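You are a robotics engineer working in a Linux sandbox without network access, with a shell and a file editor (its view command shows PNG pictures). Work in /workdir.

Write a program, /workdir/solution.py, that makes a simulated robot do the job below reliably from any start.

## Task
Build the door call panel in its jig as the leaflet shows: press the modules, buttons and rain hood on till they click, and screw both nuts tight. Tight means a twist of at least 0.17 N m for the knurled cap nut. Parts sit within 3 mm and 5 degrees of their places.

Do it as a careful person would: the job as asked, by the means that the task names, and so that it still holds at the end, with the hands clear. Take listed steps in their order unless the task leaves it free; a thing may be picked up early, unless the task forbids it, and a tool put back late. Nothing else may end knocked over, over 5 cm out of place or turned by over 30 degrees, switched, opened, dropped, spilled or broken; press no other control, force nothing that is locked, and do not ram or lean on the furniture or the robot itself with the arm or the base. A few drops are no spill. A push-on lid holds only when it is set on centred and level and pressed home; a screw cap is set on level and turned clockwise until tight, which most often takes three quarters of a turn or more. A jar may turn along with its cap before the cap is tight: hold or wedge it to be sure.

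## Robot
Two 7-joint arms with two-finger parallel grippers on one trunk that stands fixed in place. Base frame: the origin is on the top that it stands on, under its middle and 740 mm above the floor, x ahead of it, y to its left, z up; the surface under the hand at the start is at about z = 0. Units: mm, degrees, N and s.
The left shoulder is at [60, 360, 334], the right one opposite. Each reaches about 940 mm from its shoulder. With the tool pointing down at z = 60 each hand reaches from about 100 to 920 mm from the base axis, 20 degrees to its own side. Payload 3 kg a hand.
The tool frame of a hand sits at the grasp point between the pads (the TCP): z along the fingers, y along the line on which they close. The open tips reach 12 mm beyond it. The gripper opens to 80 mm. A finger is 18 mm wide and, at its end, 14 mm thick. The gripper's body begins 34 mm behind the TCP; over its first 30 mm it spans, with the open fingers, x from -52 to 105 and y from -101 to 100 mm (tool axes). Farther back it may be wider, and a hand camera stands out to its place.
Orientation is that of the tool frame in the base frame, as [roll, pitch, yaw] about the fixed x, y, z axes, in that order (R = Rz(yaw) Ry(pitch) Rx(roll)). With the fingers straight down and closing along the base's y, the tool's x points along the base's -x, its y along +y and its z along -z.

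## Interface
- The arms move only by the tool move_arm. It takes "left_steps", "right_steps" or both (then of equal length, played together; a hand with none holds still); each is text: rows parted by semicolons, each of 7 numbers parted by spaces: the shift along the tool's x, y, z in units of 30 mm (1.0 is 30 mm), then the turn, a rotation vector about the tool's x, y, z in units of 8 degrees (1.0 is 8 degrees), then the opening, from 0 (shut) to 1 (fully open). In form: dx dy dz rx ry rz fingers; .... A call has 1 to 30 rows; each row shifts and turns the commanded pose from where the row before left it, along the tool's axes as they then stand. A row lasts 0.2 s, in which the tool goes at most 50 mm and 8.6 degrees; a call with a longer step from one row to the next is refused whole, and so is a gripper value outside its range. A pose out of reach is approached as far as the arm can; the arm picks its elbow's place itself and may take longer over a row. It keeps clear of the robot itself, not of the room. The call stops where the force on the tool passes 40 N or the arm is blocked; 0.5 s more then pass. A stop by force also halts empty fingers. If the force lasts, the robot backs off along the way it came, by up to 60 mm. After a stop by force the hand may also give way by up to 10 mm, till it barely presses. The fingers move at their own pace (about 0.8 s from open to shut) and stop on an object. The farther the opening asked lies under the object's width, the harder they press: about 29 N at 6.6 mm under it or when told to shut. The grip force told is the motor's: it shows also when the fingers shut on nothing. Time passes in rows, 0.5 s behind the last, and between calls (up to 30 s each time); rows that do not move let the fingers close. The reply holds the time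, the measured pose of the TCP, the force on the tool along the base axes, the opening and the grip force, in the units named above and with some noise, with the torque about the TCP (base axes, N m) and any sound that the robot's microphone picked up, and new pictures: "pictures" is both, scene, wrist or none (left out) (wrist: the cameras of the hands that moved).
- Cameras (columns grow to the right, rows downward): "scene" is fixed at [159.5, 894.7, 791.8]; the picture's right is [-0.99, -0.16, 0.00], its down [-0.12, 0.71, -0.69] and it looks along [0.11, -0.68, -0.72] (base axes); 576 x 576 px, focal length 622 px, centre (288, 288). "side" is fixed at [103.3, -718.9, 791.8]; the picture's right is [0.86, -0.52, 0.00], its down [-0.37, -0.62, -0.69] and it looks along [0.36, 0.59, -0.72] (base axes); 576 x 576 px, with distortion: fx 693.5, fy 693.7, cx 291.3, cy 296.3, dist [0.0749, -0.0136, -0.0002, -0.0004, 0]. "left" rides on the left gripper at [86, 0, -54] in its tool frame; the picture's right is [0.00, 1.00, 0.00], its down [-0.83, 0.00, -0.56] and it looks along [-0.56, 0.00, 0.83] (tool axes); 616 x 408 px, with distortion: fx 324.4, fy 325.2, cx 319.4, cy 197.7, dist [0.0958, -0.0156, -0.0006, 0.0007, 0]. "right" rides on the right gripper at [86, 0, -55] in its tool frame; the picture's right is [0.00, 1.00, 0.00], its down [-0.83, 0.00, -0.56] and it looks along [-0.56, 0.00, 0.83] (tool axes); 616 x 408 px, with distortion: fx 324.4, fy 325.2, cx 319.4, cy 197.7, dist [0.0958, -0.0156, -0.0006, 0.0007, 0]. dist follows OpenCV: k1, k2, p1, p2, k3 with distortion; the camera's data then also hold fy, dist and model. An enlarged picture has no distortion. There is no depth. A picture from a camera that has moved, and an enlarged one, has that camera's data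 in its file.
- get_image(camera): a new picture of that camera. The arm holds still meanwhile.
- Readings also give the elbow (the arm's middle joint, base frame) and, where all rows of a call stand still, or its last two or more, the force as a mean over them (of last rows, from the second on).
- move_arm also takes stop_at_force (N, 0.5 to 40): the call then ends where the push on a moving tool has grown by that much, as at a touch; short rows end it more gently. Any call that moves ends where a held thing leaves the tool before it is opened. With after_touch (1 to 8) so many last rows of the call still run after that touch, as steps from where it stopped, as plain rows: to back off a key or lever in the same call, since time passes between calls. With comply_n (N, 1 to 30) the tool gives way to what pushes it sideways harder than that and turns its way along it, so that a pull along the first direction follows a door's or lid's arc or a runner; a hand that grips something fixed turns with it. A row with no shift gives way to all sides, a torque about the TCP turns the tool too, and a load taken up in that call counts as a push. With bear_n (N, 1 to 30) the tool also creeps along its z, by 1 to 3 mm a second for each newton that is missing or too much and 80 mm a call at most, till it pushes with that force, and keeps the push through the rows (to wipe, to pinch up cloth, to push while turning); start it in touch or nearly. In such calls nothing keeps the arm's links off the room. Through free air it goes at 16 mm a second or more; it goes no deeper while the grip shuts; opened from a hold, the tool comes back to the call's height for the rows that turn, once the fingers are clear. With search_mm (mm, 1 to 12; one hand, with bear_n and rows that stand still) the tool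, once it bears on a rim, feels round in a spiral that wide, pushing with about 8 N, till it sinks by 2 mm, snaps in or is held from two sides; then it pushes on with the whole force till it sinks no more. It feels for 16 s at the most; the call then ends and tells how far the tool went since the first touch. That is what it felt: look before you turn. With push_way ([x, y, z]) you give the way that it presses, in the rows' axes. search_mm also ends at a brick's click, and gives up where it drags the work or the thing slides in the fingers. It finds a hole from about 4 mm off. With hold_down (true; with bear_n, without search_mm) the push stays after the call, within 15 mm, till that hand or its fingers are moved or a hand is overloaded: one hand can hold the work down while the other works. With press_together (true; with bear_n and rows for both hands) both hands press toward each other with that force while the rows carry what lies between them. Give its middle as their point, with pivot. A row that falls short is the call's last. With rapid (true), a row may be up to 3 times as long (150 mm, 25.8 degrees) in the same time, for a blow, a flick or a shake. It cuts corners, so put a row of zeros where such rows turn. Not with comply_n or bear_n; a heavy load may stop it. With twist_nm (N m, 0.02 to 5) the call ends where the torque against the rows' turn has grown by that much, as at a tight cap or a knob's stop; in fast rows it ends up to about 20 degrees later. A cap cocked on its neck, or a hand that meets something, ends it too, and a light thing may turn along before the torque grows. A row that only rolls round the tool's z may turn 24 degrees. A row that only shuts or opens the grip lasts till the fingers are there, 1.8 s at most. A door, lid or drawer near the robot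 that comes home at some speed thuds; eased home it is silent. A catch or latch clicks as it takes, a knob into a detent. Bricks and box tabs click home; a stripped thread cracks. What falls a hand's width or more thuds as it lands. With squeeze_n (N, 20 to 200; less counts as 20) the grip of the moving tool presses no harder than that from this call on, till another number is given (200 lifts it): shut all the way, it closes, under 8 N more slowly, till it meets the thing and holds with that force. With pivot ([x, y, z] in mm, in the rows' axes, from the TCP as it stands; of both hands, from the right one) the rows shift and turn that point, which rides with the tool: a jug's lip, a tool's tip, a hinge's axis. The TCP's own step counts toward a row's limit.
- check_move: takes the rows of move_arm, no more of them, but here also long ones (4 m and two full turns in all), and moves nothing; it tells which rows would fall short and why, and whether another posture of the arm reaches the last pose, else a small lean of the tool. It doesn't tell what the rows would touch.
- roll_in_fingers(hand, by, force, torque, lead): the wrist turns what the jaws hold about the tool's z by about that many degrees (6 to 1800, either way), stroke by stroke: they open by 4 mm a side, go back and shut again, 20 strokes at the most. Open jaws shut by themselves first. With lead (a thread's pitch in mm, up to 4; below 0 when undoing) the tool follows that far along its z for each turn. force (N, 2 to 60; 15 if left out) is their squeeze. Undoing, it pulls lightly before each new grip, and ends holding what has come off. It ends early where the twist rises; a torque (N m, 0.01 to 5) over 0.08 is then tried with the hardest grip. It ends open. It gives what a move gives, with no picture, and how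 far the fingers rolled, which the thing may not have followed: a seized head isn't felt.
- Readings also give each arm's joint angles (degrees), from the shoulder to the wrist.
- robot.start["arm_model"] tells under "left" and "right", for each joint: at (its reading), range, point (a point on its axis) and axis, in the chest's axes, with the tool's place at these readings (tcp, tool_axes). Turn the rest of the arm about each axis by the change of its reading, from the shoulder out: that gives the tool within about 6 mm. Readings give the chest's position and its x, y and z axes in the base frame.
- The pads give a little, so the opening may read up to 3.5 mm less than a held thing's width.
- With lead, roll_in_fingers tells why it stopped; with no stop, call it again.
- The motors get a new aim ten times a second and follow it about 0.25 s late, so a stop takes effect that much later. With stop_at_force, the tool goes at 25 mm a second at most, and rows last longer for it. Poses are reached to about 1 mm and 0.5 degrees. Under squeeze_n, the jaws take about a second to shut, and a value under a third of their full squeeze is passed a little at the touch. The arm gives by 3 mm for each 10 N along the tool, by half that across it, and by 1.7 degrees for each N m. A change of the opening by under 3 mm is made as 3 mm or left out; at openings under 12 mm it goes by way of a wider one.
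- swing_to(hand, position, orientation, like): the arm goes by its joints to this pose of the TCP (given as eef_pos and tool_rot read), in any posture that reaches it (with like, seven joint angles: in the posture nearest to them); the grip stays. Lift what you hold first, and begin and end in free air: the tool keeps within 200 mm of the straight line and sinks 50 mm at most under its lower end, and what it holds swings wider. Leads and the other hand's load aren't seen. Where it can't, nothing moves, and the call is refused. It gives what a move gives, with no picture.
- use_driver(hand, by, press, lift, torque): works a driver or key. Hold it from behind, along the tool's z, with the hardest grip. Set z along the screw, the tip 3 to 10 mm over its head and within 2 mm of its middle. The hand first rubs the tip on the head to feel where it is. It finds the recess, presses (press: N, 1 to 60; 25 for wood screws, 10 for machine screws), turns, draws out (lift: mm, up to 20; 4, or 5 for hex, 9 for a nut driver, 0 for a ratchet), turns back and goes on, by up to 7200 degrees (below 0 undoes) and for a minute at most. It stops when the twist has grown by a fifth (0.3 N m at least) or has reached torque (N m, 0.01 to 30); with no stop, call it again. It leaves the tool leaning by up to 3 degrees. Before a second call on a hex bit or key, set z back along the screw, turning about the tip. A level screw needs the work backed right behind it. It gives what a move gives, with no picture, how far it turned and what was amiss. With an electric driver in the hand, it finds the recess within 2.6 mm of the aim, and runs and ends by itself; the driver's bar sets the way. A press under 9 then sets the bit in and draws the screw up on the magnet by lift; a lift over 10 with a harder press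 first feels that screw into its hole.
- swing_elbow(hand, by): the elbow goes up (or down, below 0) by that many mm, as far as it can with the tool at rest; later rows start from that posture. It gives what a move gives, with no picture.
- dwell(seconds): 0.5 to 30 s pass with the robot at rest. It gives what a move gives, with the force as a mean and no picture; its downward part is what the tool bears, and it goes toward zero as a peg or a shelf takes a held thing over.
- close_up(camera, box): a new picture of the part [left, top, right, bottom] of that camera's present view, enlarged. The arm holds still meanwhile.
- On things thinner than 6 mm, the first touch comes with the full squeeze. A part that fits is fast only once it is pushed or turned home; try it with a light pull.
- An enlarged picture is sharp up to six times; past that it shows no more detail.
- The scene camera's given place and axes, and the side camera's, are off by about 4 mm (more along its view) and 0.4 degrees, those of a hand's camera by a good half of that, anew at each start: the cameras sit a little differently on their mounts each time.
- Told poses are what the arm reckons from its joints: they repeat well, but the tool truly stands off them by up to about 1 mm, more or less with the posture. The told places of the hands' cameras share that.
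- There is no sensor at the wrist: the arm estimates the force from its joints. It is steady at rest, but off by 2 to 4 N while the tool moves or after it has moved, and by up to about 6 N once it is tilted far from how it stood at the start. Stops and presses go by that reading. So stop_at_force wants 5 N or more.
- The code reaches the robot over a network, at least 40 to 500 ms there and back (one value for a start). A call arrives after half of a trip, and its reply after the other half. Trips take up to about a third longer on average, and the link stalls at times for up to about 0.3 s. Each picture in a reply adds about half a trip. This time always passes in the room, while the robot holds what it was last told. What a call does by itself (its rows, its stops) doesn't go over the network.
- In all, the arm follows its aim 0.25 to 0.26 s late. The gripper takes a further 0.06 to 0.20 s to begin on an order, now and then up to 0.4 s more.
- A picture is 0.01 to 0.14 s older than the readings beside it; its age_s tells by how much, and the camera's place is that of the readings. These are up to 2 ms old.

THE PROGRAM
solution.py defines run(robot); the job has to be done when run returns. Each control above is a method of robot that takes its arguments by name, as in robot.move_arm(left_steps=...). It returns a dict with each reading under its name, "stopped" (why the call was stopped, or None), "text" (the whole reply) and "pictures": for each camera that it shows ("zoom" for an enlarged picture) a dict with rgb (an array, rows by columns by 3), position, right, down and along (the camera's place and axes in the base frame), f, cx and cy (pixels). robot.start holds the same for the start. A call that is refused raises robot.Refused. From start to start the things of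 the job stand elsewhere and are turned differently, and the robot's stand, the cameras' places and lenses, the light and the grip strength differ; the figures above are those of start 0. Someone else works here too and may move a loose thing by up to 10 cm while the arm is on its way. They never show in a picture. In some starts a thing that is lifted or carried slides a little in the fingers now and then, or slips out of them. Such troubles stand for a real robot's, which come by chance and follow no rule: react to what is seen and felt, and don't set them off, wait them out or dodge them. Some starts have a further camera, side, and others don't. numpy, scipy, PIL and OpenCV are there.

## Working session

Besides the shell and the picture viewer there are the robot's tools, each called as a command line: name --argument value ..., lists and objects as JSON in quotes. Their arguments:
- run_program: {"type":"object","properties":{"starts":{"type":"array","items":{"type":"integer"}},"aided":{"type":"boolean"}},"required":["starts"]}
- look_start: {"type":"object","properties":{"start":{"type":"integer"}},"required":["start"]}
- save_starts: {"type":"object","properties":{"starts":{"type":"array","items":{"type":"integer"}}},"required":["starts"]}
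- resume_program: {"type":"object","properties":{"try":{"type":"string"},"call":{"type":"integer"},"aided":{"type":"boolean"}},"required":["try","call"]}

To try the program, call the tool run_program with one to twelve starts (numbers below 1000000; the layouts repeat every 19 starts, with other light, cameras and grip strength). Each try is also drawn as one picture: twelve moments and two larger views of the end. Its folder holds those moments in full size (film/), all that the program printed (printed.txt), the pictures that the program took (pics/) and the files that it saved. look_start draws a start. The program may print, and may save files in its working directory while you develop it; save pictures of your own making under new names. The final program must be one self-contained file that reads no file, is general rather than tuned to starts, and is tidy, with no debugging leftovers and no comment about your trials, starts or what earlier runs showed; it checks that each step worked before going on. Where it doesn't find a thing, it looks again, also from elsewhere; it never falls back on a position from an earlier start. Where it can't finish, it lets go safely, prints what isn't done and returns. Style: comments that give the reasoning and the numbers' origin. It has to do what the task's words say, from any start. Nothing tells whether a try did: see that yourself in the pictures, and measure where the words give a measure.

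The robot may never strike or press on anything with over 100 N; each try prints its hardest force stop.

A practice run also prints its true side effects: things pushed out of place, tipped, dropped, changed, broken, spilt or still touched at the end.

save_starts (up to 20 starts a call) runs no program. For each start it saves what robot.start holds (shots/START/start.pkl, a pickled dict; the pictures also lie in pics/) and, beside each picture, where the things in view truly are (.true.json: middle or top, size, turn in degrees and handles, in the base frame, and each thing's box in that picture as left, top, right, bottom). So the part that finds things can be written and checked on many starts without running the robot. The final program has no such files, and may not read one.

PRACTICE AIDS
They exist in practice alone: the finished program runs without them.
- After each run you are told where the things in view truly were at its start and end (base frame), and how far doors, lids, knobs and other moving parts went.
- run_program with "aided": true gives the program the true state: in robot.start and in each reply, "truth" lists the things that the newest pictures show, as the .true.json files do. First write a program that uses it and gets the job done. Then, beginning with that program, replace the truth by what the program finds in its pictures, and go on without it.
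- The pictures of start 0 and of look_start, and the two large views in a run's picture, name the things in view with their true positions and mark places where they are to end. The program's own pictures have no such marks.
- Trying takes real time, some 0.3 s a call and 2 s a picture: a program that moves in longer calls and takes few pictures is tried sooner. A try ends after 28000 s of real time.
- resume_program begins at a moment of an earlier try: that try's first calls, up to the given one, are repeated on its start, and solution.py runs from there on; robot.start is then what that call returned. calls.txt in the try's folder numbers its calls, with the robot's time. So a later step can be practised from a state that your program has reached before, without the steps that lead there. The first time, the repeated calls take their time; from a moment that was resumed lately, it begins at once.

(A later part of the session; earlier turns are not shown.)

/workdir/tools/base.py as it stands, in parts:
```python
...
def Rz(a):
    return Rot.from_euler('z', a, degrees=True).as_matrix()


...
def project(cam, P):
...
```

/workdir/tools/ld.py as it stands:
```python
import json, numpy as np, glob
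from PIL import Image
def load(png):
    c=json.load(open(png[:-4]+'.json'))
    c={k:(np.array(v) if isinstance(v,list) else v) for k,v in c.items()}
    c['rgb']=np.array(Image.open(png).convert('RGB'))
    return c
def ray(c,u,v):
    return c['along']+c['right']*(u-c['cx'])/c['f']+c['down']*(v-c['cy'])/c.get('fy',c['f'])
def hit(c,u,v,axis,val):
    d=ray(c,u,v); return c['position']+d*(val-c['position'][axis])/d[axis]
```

View /workdir/view/a.png

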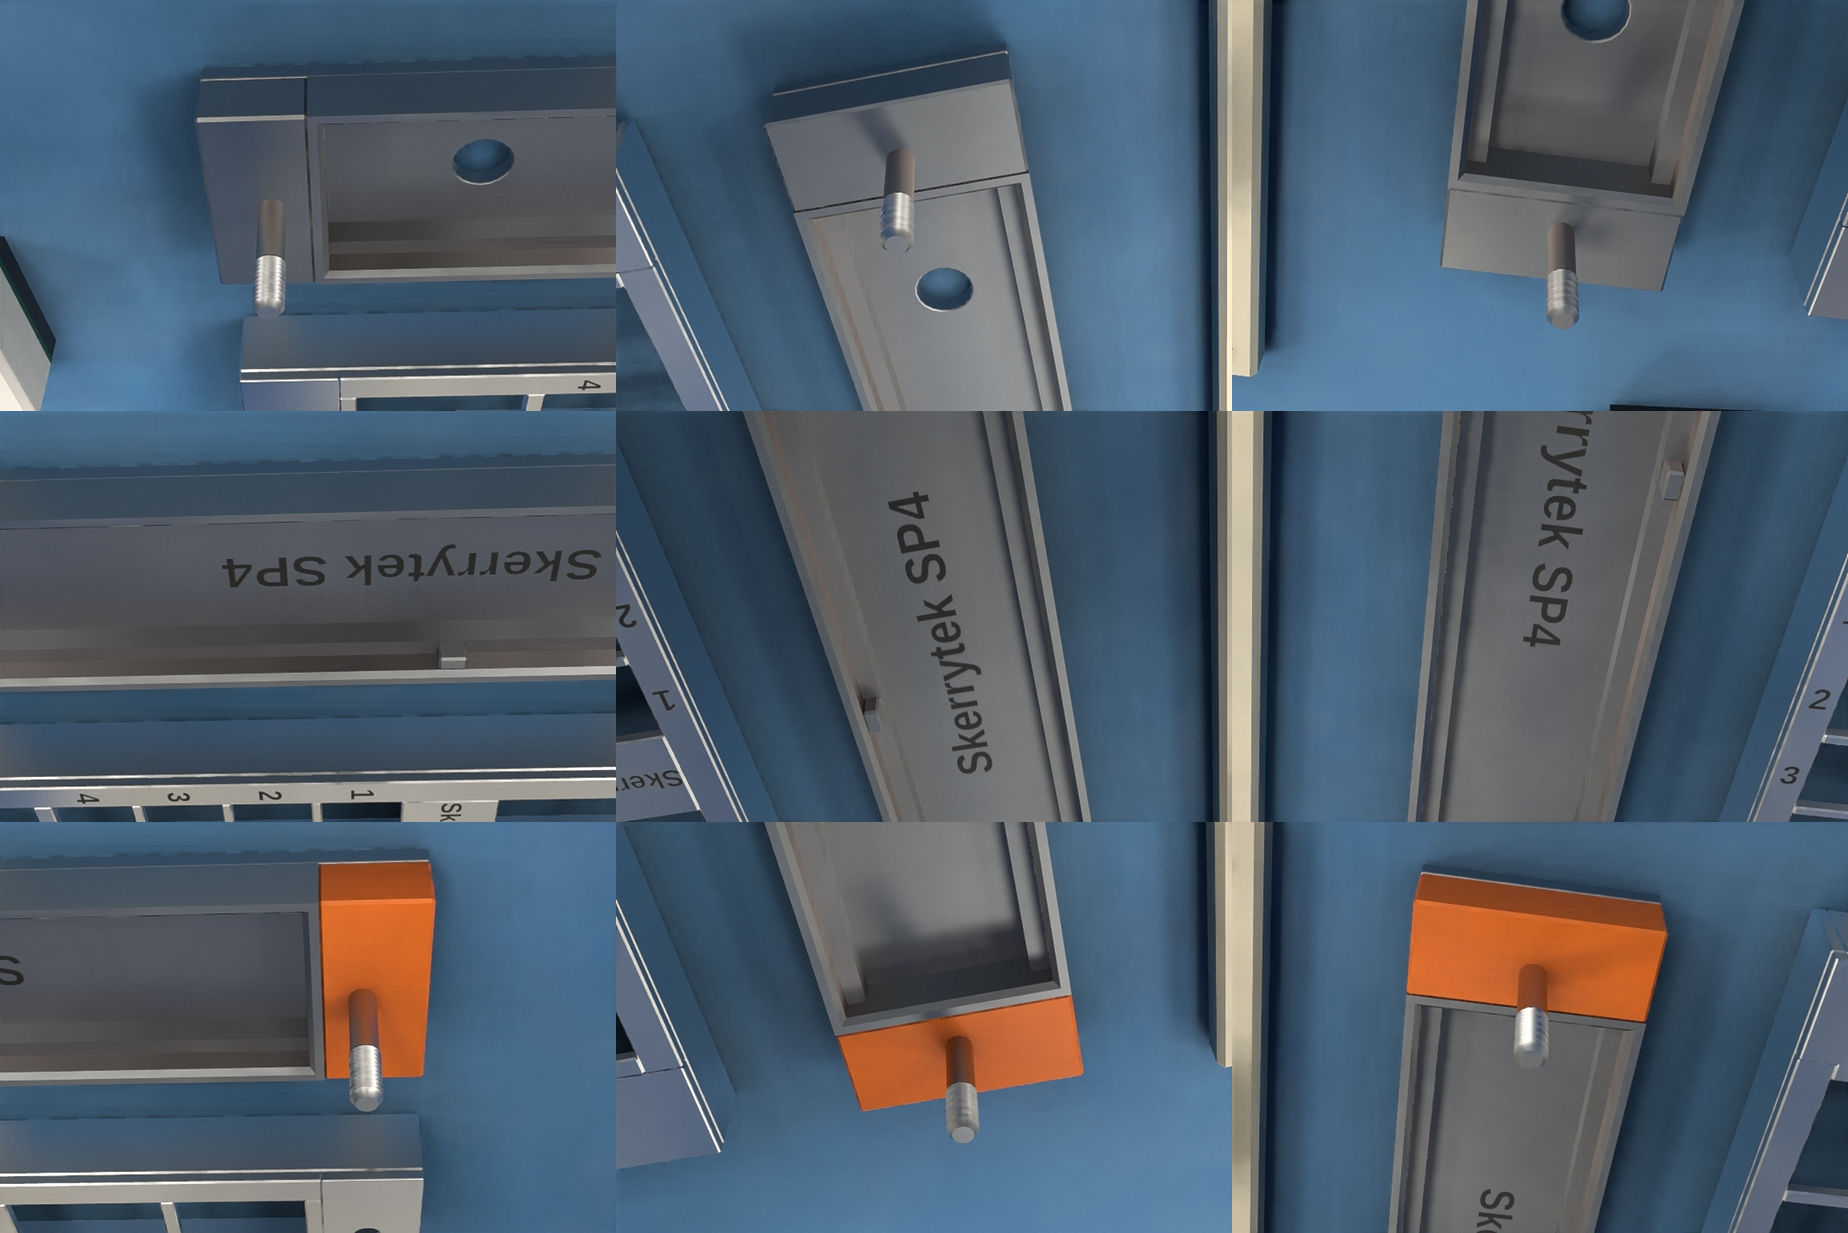

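View /workdir/view/b.png

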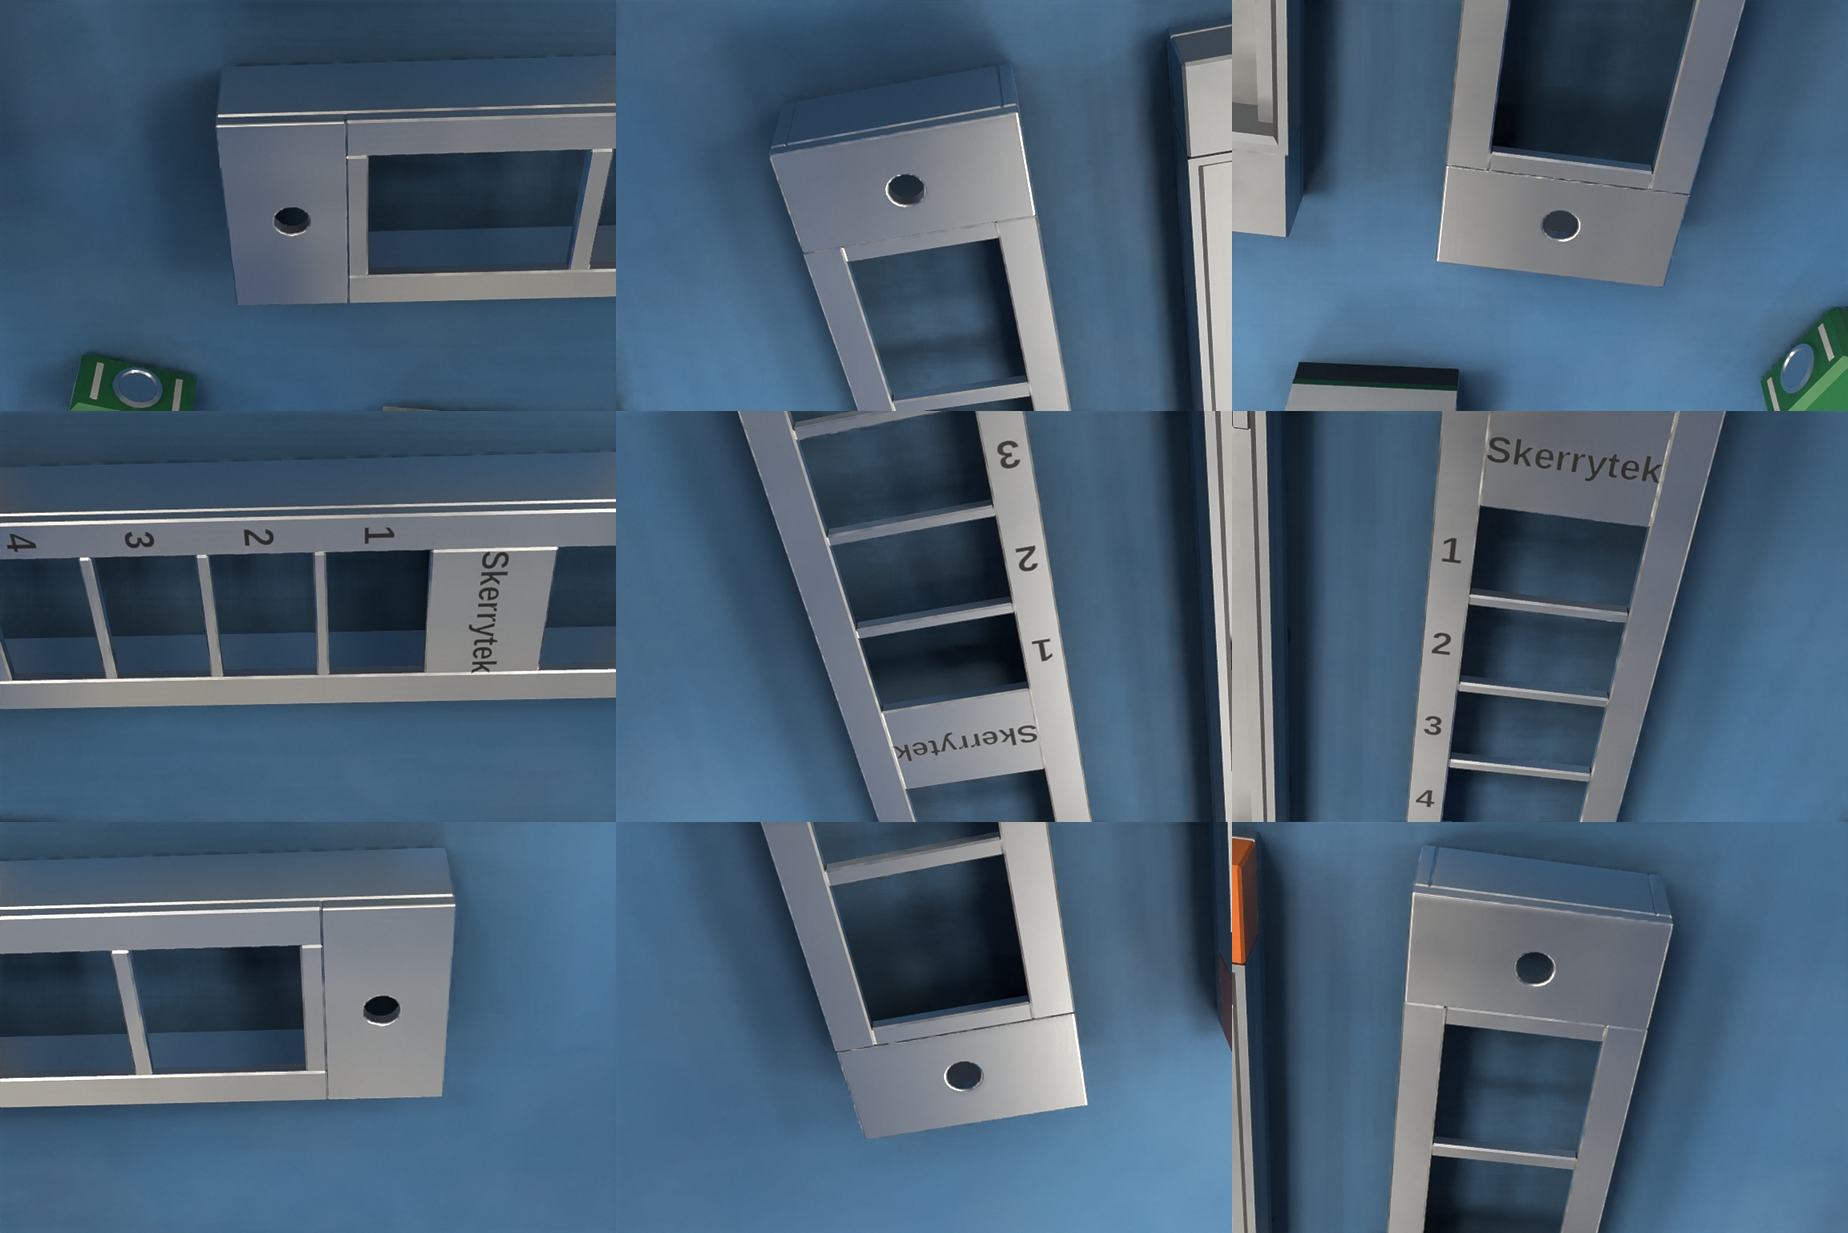

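View /workdir/view/c.png

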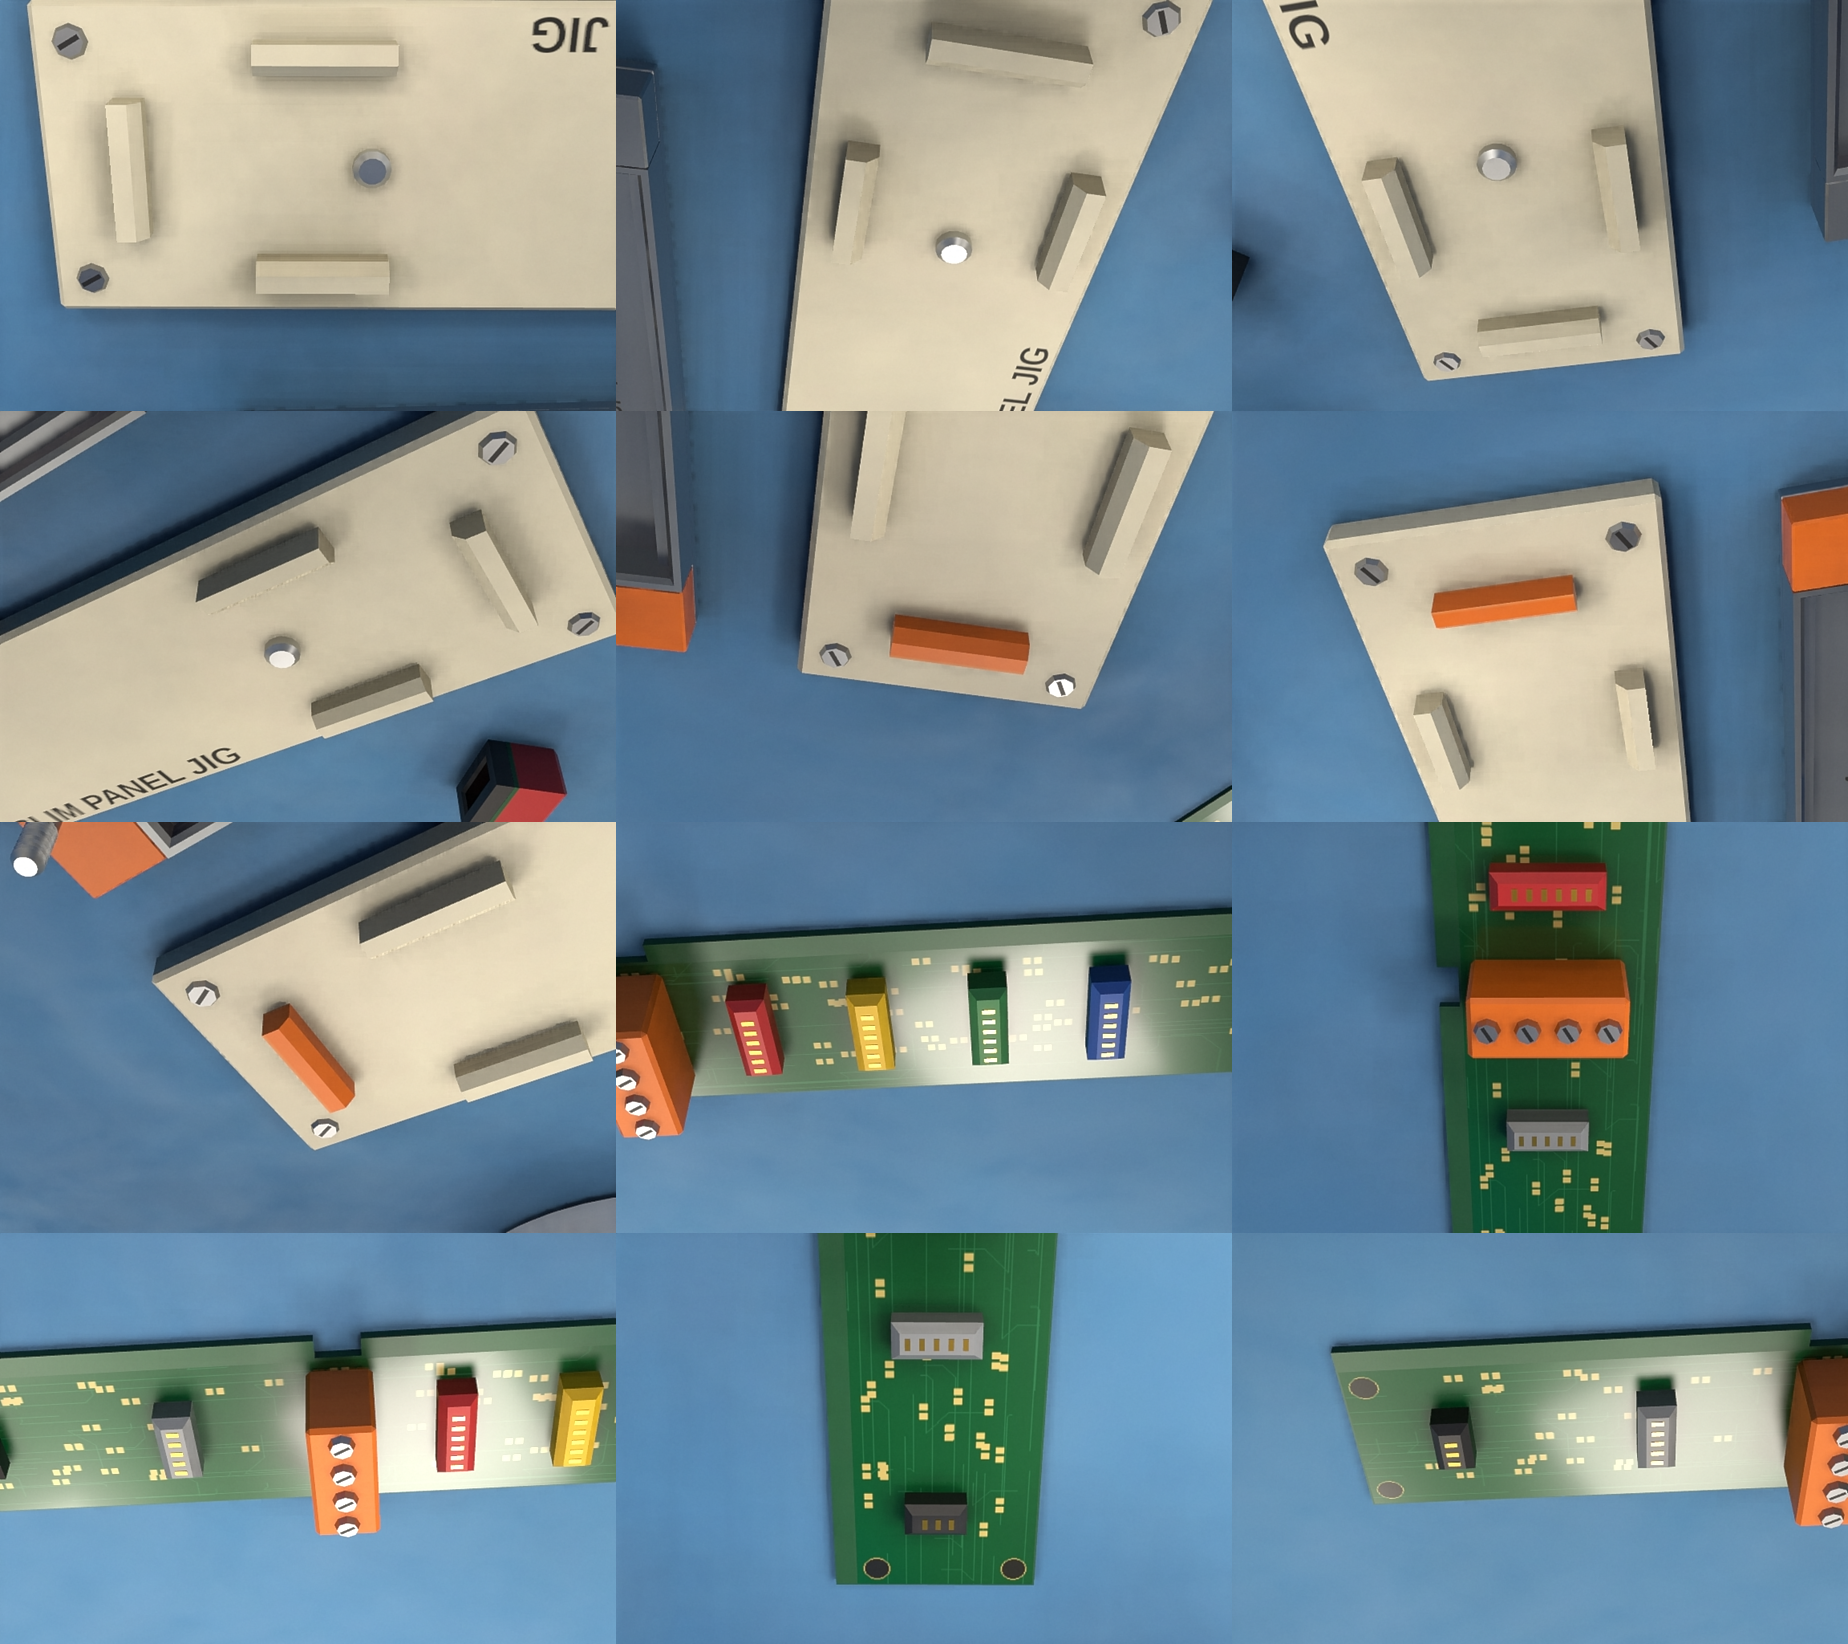

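View /workdir/view/d.png

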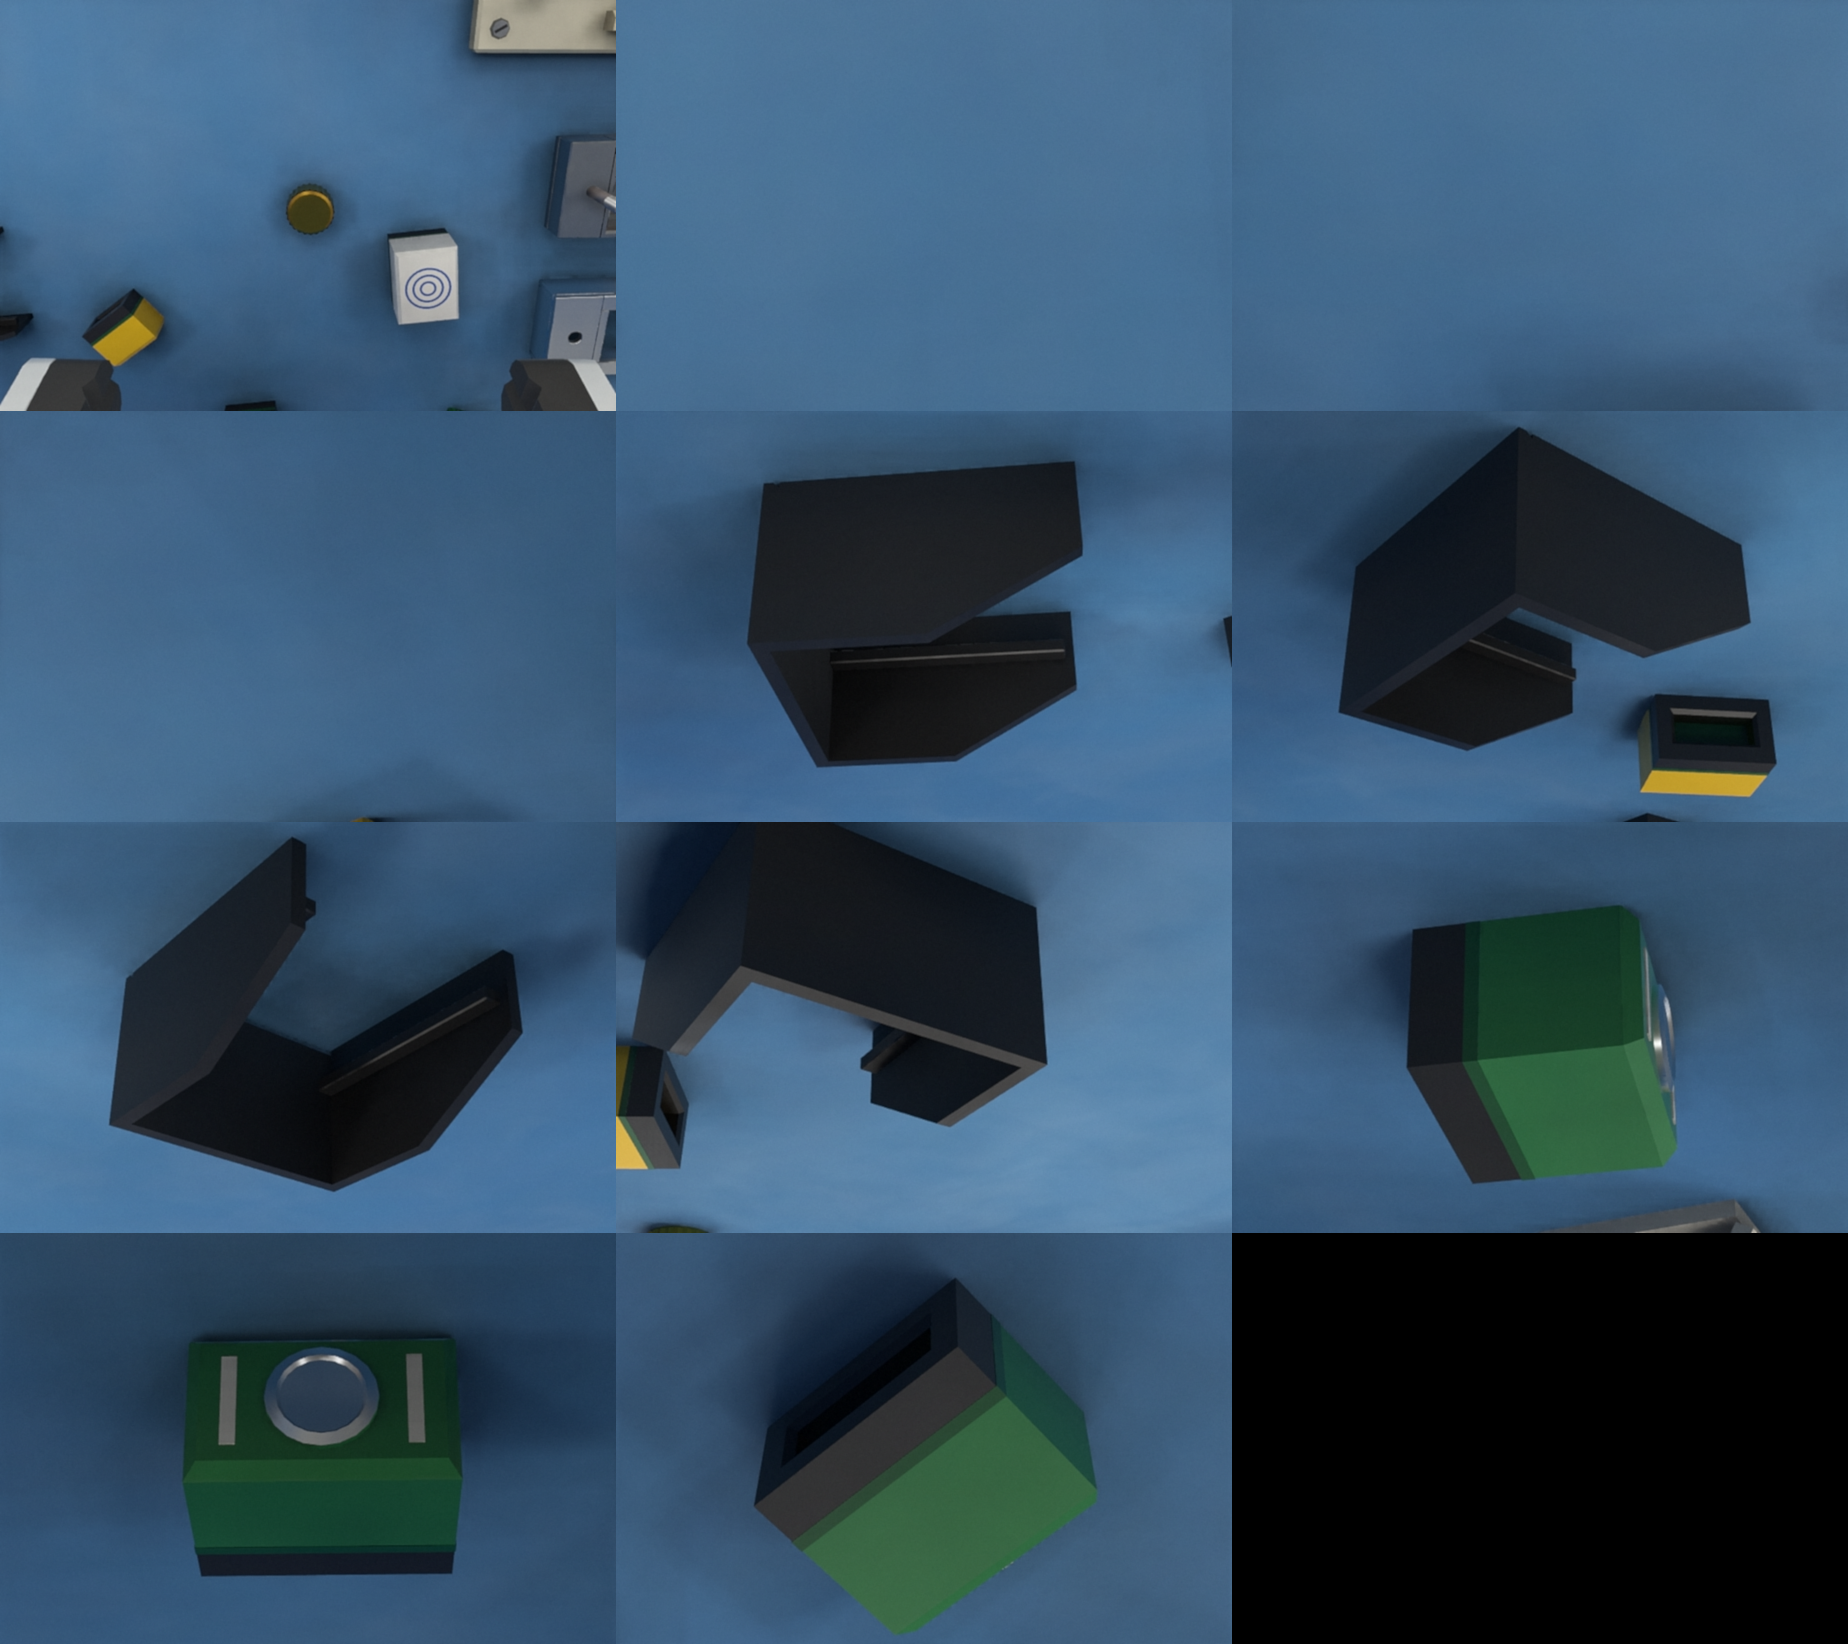

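```bash
cd /workdir; cat > tools/kin0.py <<'E'
import pickle, numpy as np
from scipy.spatial.transform import Rotation as Rot
from scipy.optimize import least_squares
d=pickle.load(open('shots/0/start.pkl','rb'))
def mk(h):
    m=d['arm_model'][h]
    at=np.array(m['at']); pt=np.array(m['point'])+[0,0,334]; ax=np.array(m['axis']); rng=np.array(m['range'])
    tcp=np.array(m['tcp'])+[0,0,334]; Rt=np.array(m['tool_axes']).T
    def fk(q):
        R=np.eye(3); p=np.zeros(3); pts=[]
        for i in range(7):
            pts.append(R@pt[i]+p)
            Ri=Rot.from_rotvec(ax[i]*(q[i]-at[i]),degrees=True).as_matrix()
            p=p+R@(pt[i]-Ri@pt[i]); R=R@Ri
        return R@tcp+p,R@Rt,np.array(pts)
    return fk,rng,at
if __name__=='__main__':
  for h in('left','right'):
    fk,rng,at=mk(h)
    p,R,pts=fk(np.zeros(7)); print(h,p.round(1),R.round(3),pts.round(1))
  fk,rng,at=mk('right')
  for z in (15,50,120,200,300):
    for r in (180,200,220,240,260,300,700,760,780,800,820):
        def res(x):
            p,R,_=fk([0,x[0],0,x[1],0,x[2],0])
            return [p[0]-60-r,p[2]-z,R[0,2]*300, (R[2,2]+1)*300]
        s=least_squares(res,[20,120,60],bounds=(rng[[1,3,5],0],rng[[1,3,5],1]))
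        print(z,r,s.x.round(0),round(np.linalg.norm(s.fun),1),end=' | ')
    print()
E
python3 tools/kin0.py
```

```text
left [ -27.9  360.  1241.1] [[ 1. -0.  0.]
 [ 0.  1.  0.]
 [-0. -0.  1.]] [[  60.   360.   334. ]
 [  60.   360.   334. ]
 [  60.   360.   650. ]
 [ 142.5  360.   650.1]
 [  60.   360.  1034.1]
 [  60.   360.  1034.1]
 [ -27.9  360.  1141.1]]
right [ -27.9 -360.  1241.1] [[ 1.  0.  0.]
 [-0.  1.  0.]
 [-0. -0.  1.]] [[  60.  -360.   334. ]
 [  60.  -360.   334. ]
 [  60.  -360.   650.1]
 [ 142.5 -360.   650.1]
 [  60.1 -360.  1034.1]
 [  60.1 -360.  1034.1]
 [ -27.9 -360.  1141.1]]
15 180 [ 30. 174. -20.] 65.3 | 15 200 [ 25. 174. -16.] 51.5 | 15 220 [ 22. 174. -13.] 37.0 | 15 240 [ 19. 174. -12.] 22.0 | 15 260 [ 17. 174. -11.] 6.7 | 15 300 [ 17. 169.  -6.] 0.0 | 15 700 [52. 87. 40.] 0.0 | 15 760 [64. 64. 51.] 0.0 | 15 780 [70. 53. 57.] 0.0 | 15 800 [84. 27. 69.] 1.1 | 15 820 [84. 27. 67.] 17.8 | 
50 180 [ 14. 174.   0.] 84.8 | 50 200 [ 11. 174.   1.] 69.2 | 50 220 [  9. 174.   1.] 53.5 | 50 240 [  8. 174.   1.] 37.5 | 50 260 [  7. 174.   1.] 21.3 | 50 300 [  7. 172.   2.] 0.0 | 50 700 [48. 89. 43.] 0.0 | 50 760 [60. 67. 53.] 0.0 | 50 780 [66. 56. 58.] 0.0 | 50 800 [76. 38. 67.] 0.0 | 50 820 [82. 27. 70.] 13.9 | 
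120 180 [-18. 174.  35.] 97.9 | 120 200 [-17. 174.  33.] 81.9 | 120 220 [-17. 174.  30.] 65.7 | 120 240 [-16. 174.  27.] 49.5 | 120 260 [-15. 174.  25.] 33.2 | 120 300 [-14. 174.  20.] 0.4 | 120 700 [41. 90. 49.] 0.0 | 120 760 [53. 69. 58.] 0.0 | 120 780 [59. 59. 63.] 0.0 | 120 800 [67. 43. 70.] 0.0 | 120 820 [76. 27. 76.] 10.4 | 
200 180 [-50. 174.  64.] 77.3 | 200 200 [-46. 174.  60.] 63.6 | 200 220 [-43. 174.  55.] 49.5 | 200 240 [-41. 174.  51.] 35.2 | 200 260 [-39. 174.  47.] 20.6 | 200 300 [-33. 172.  41.] 0.0 | 200 700 [34. 89. 57.] 0.0 | 200 760 [47. 67. 66.] 0.0 | 200 780 [53. 56. 71.] 0.0 | 200 800 [63. 38. 78.] 0.0 | 200 820 [70. 27. 82.] 13.2 | 
300 180 [-77. 174.  84.] 14.3 | 300 200 [-72. 174.  79.] 5.5 | 300 220 [-67. 173.  74.] 0.0 | 300 240 [-61. 171.  70.] 0.0 | 300 260 [-56. 168.  67.] 0.0 | 300 300 [-45. 163.  62.] 0.0 | 300 700 [29. 83. 68.] 0.0 | 300 760 [44. 58. 78.] 0.0 | 300 780 [53. 42. 85.] 0.0 | 300 800 [62. 27. 90.] 10.7 | 300 820 [62. 27. 88.] 26.4 | 
```

```bash
cd /workdir; python3 - <<'E'
import sys; sys.path.insert(0,'tools')
from ld import *
from base import project
import cv2
tiles=[]
xs=np.arange(-80,760,2.0); ys=np.arange(-620,820,2.0)
X,Y=np.meshgrid(xs,ys,indexing='ij')
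for s in range(19):
    best=None
    for cam in ('scene','side'):
        c=load(f'shots/{s}/pics/000_{cam}.png')
        uv=project(c,np.stack([X.ravel(),Y.ravel(),np.full(X.size,8.)],1)).reshape(*X.shape,2).astype(np.float32)-.5
        o=cv2.remap(c['rgb'],uv[...,0],uv[...,1],cv2.INTER_LINEAR).astype(float)
        m=((o[...,0]>o[...,2]*1.0)&(o[...,1]>o[...,2]*1.02)&(o.sum(2)>280)&(X<340)&(X>150)).astype(np.uint8)
        m=cv2.morphologyEx(m,cv2.MORPH_CLOSE,np.ones((5,5)))
        m=cv2.morphologyEx(m,cv2.MORPH_OPEN,np.ones((9,9)))
        for k in cv2.findContours(m,cv2.RETR_EXTERNAL,cv2.CHAIN_APPROX_SIMPLE)[0]:
            (a,b),(w,h),ang=cv2.minAreaRect(k)
            if 150<max(w,h)<180 and 35<min(w,h)<55:
                print(s,cam,round(xs[0]+2*b),round(ys[0]+2*a),round(2*max(w,h)),round(2*min(w,h)),round(ang,1))
E
```

```text
0 scene 254 103 338 84 -0.0
0 side 255 100 340 82 90.0
1 scene 260 147 346 80 90.0
2 scene 254 60 337 83 0.6
2 side 262 49 338 84 90.0
3 scene 249 -53 338 82 -0.0
3 side 255 -54 336 82 90.0
4 scene 246 249 346 84 90.0
4 side 256 252 340 84 90.0
5 scene 256 271 350 84 0.0
5 side 254 256 344 84 90.0
6 scene 256 156 340 84 90.0
6 side 253 146 340 82 90.0
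7 scene 258 196 340 80 90.0
7 side 257 193 342 82 90.0
8 scene 245 243 342 106 90.0
8 side 250 247 338 80 90.0
9 scene 256 154 336 80 90.0
9 side 261 150 336 82 90.0
10 scene 255 200 340 84 89.6
10 side 250 201 338 80 90.0
11 scene 262 253 343 87 0.5
11 side 259 253 338 82 90.0
12 scene 259 203 338 82 90.0
12 side 255 197 334 82 90.0
13 scene 209 200 340 82 90.0
13 side 208 200 340 84 90.0
14 scene 256 263 342 84 90.0
14 side 259 253 342 82 90.0
15 scene 219 197 338 82 90.0
15 side 208 199 338 84 90.0
16 scene 255 266 344 82 90.0
16 side 259 253 338 86 0.0
17 scene 261 248 336 82 90.0
17 side 251 250 336 82 0.0
18 scene 259 58 336 81 89.6
```

```bash
cd /workdir; python3 - <<'E'
import sys; sys.path.insert(0,'tools')
from ld import *
from base import Rz
Z=sorted(glob.glob('runs/005_start4/pics/*zoom.png'))
Y=sorted(glob.glob('runs/006_start4/pics/*zoom.png'))
def tile(L,off,X,Y_):
    k=off+(Y_//411)*3+X//616
    return load(L[k]),X%616,Y_%411
def bp(L,off,X,Y_,z,c,yaw):
    cam,u,v=tile(L,off,X,Y_); p=hit(cam,u,v,2,z)
    return (Rz(-yaw)@(p-[c[0],c[1],0])).round(1)[:2].tolist()
def tri(L,off,pts,c,yaw):
    A=np.zeros((3,3)); b=np.zeros(3)
    for X,Y_ in pts:
        cam,u,v=tile(L,off,X,Y_); d=ray(cam,u,v); d/=np.linalg.norm(d); M=np.eye(3)-np.outer(d,d); A+=M; b+=M@cam['position']
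    return (Rz(-yaw)@(np.linalg.solve(A,b)-[c[0],c[1],0])).round(1).tolist()
F=((435,274),-88); B=((356,270),-88); J=((255,250),-90); D=((169,540),-116)
print('fascia',[bp(Z,0,x,y,20,*F) for x,y in [(259,289),(231,240),(291,256),(291,318),(380,285),(389,285),(432,285),(436,285),(478,282),(482,282),(526,281),(530,281),(572,280),(1425,275),(1381,275),(1510,274),(1516,274),(1583,272),(1593,272),(1616,271),(1643,318)]])
print('back',[bp(Z,0,x,y,14,*B) for x,y in [(218,68),(263,66),(270,72),(1639,44),(1592,46),(1640,151),(1587,148)]],'hole',bp(Z,0,344,116,2,*B),bp(Z,0,358,116,2,*B),'key',bp(Z,0,1386,146,12,*B),bp(Z,0,1400,151,12,*B))
print('stud top',tri(Y,0,[(897,243),(1562,318)],*B),tri(Y,0,[(963,1134),(1531,1057)],*B),'corner',tri(Y,0,[(198,120),(1029,172-56)],*B),tri(Y,0,[(1084,1074),(1414,900)],*B),tri(Y,0,[(862,1110),(1667,935)],*B))
print('key',tri(Y,0,[(453,662),(873,720),(1674,486)],*B),'hole',tri(Y,0,[(483,161),(944,288)],*B))
print('jig screws',tri(Y,18,[(68,41),(1162,19),(1447,361),(584,624)],*J),tri(Y,18,[(835,656),(1623,537),(202,994)],*J),'pin',tri(Y,18,[(372,171),(954,252),(1496,166),(282,659)],*J))
print('jig corner',tri(Y,18,[(803,671),(1659,492),(153,981)],*J),tri(Y,18,[(1083,707),(1325,546),(314,1149)],*J))
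print('orange',tri(Y,18,[(890,658),(1576,593-0),(262,1016)],*J))
print('jig',[bp(Z,0,x,y,8,*J) for x,y in [(107,494),(117,677),(1657,494),(1651,676),(128,516),(136,657),(1635,516),(1630,657)]])
print('jig blocks',[bp(Z,0,x,y,14,*J) for x,y in [(229,515),(310,515),(229,527),(229,534),(232,643),(232,664),(310,664),(147,549),(160,549),(170,549),(150,631),(1450,514),(1532,514),(1595,549),(1603,549),(1614,549),(1613,631)]])
print('board',[bp(Z,0,x,y,2,*D) for x,y in [(1088,949),(1082,1081),(780,1078),(807,1082),(807,1071),(1073,962),(1070,1055)]])
print('headers',[bp(Z,0,x,y,6,*D) for x,y in [(98,986),(126,1054),(175,986),(201,1054),(251,986),(275,1054),(326,986),(351,1054),(881,991),(906,1046),(1010,998),(1034,1038),(8,982),(12,1057)]])
print('block',[bp(Z,0,x,y,17,*D) for x,y in [(393,975),(438,975),(436,1077),(417,990),(417,1016),(416,1041),(416,1066)]])
print('block screw',tri(Y,18,[(1487,1031),(341,1448)],*D),tri(Y,18,[(1609,1032),(348,1527)],*D),'hdr',tri(Y,18,[(1547,1141),(177,1453),(937,1344),(1657,1441)],*D))
H=((415,-176),96)
print('hood',[bp(Z,17,x,y,33,*H) for x,y in [(137,98),(179,401),(157,113),(194,383),(343,383)]],[bp(Z,17,x,y,18,*H) for x,y in [(446,60),(447,76),(469,344)]],[bp(Z,17,x,y,11,*H) for x,y in [(434,96),(452,301),(452,320)]])
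H=((435,-172),97)
print('hood',tri(Y,30,[(1082,552),(1750,622),(293,922)],*H),tri(Y,30,[(932,641),(1644,657),(204,1075)],*H),tri(Y,30,[(748,643),(1518,593),(109,1124)],*H),tri(Y,30,[(1064,652),(490,1000)],*H),tri(Y,30,[(1074,461),(1741,545),(293,838)],*H))
E
```

```text
fascia [[128.3, -3.2], [140.1, -27.4], [112.5, -18.8], [113.8, 11.8], [71.1, -3.1], [66.8, -3.0], [46.5, -2.2], [44.6, -2.2], [24.8, -2.9], [22.9, -2.9], [2.1, -2.6], [0.2, -2.5], [-19.6, -2.3], [-40.2, -3.2], [-19.4, -3.9], [-80.2, -2.4], [-83.0, -2.3], [-114.6, -2.2], [-119.3, -2.0], [-130.1, -2.1], [-142.8, 21.6]]
back [[140.9, -26.8], [120.5, -27.0], [117.5, -24.2], [-143.5, -26.5], [-122.4, -26.3], [-143.8, 21.5], [-119.3, 19.2]] hole [83.8, -3.1] [77.1, -2.9] key [-25.8, 15.3] [-32.2, 17.9]
stud top [129.2, -0.0, 39.3] [-129.2, 0.0, 39.3] corner [139.4, -28.5, 18.9] [-142.2, -24.7, 11.4] [-141.8, 24.5, 11.6]
key [-29.6, 20.0, 10.4] hole [84.1, -0.4, -0.3]
jig screws [161.9, -33.2, 6.1] [-159.8, 33.4, 7.0] pin [84.7, -0.1, 9.5]
jig corner [-169.6, 42.5, 4.8] [-168.9, -41.7, 5.4]
orange [-149.5, 20.2, 12.8]
jig [[169.7, -44.2], [170.5, 39.9], [-171.3, -43.7], [-171.5, 40.0], [160.9, -34.5], [161.1, 30.3], [-161.9, -34.1], [-161.4, 30.8]]
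jig blocks [[115.0, -34.8], [79.6, -34.6], [115.1, -29.6], [115.2, -26.6], [115.2, 22.4], [115.5, 32.2], [79.9, 32.4], [151.5, -20.2], [145.8, -20.1], [141.4, -20.1], [152.1, 16.7], [-80.2, -35.0], [-115.9, -35.0], [-143.7, -19.8], [-147.2, -19.8], [-152.0, -19.8], [-152.4, 17.1]]
board [[-119.0, -22.5], [-118.6, 18.0], [-25.9, 16.6], [-34.1, 17.9], [-34.2, 14.4], [-114.7, -18.6], [-114.7, 9.8]]
headers [[61.3, -12.8], [54.0, 7.6], [38.8, -12.7], [31.7, 7.6], [16.5, -12.7], [9.6, 7.7], [-5.5, -12.7], [-13.0, 7.7], [-57.4, -10.6], [-64.7, 5.9], [-95.5, -8.4], [-102.9, 3.7], [87.5, -14.0], [88.0, 8.5]]
block [[-23.8, -17.0], [-36.3, -17.0], [-36.6, 12.1], [-30.5, -12.8], [-30.7, -5.5], [-30.6, 1.6], [-30.8, 8.9]]
block screw [-28.5, 9.9, 15.5] [-28.4, -11.7, 15.6] hdr [-59.6, -0.7, 4.5]
hood [[-29.0, 25.2], [-28.9, -30.7], [-25.9, 22.3], [-25.7, -27.5], [1.5, -30.4]] [[27.1, 25.5], [27.0, 22.5], [27.1, -30.5]] [[25.1, 18.5], [25.3, -23.4], [24.9, -27.4]]
hood [25.9, 47.2, 22.1] [-0.2, 45.6, 37.2] [-29.3, 48.5, 36.9] [23.0, -1.4, 16.1] [25.8, 47.5, 4.3]
```

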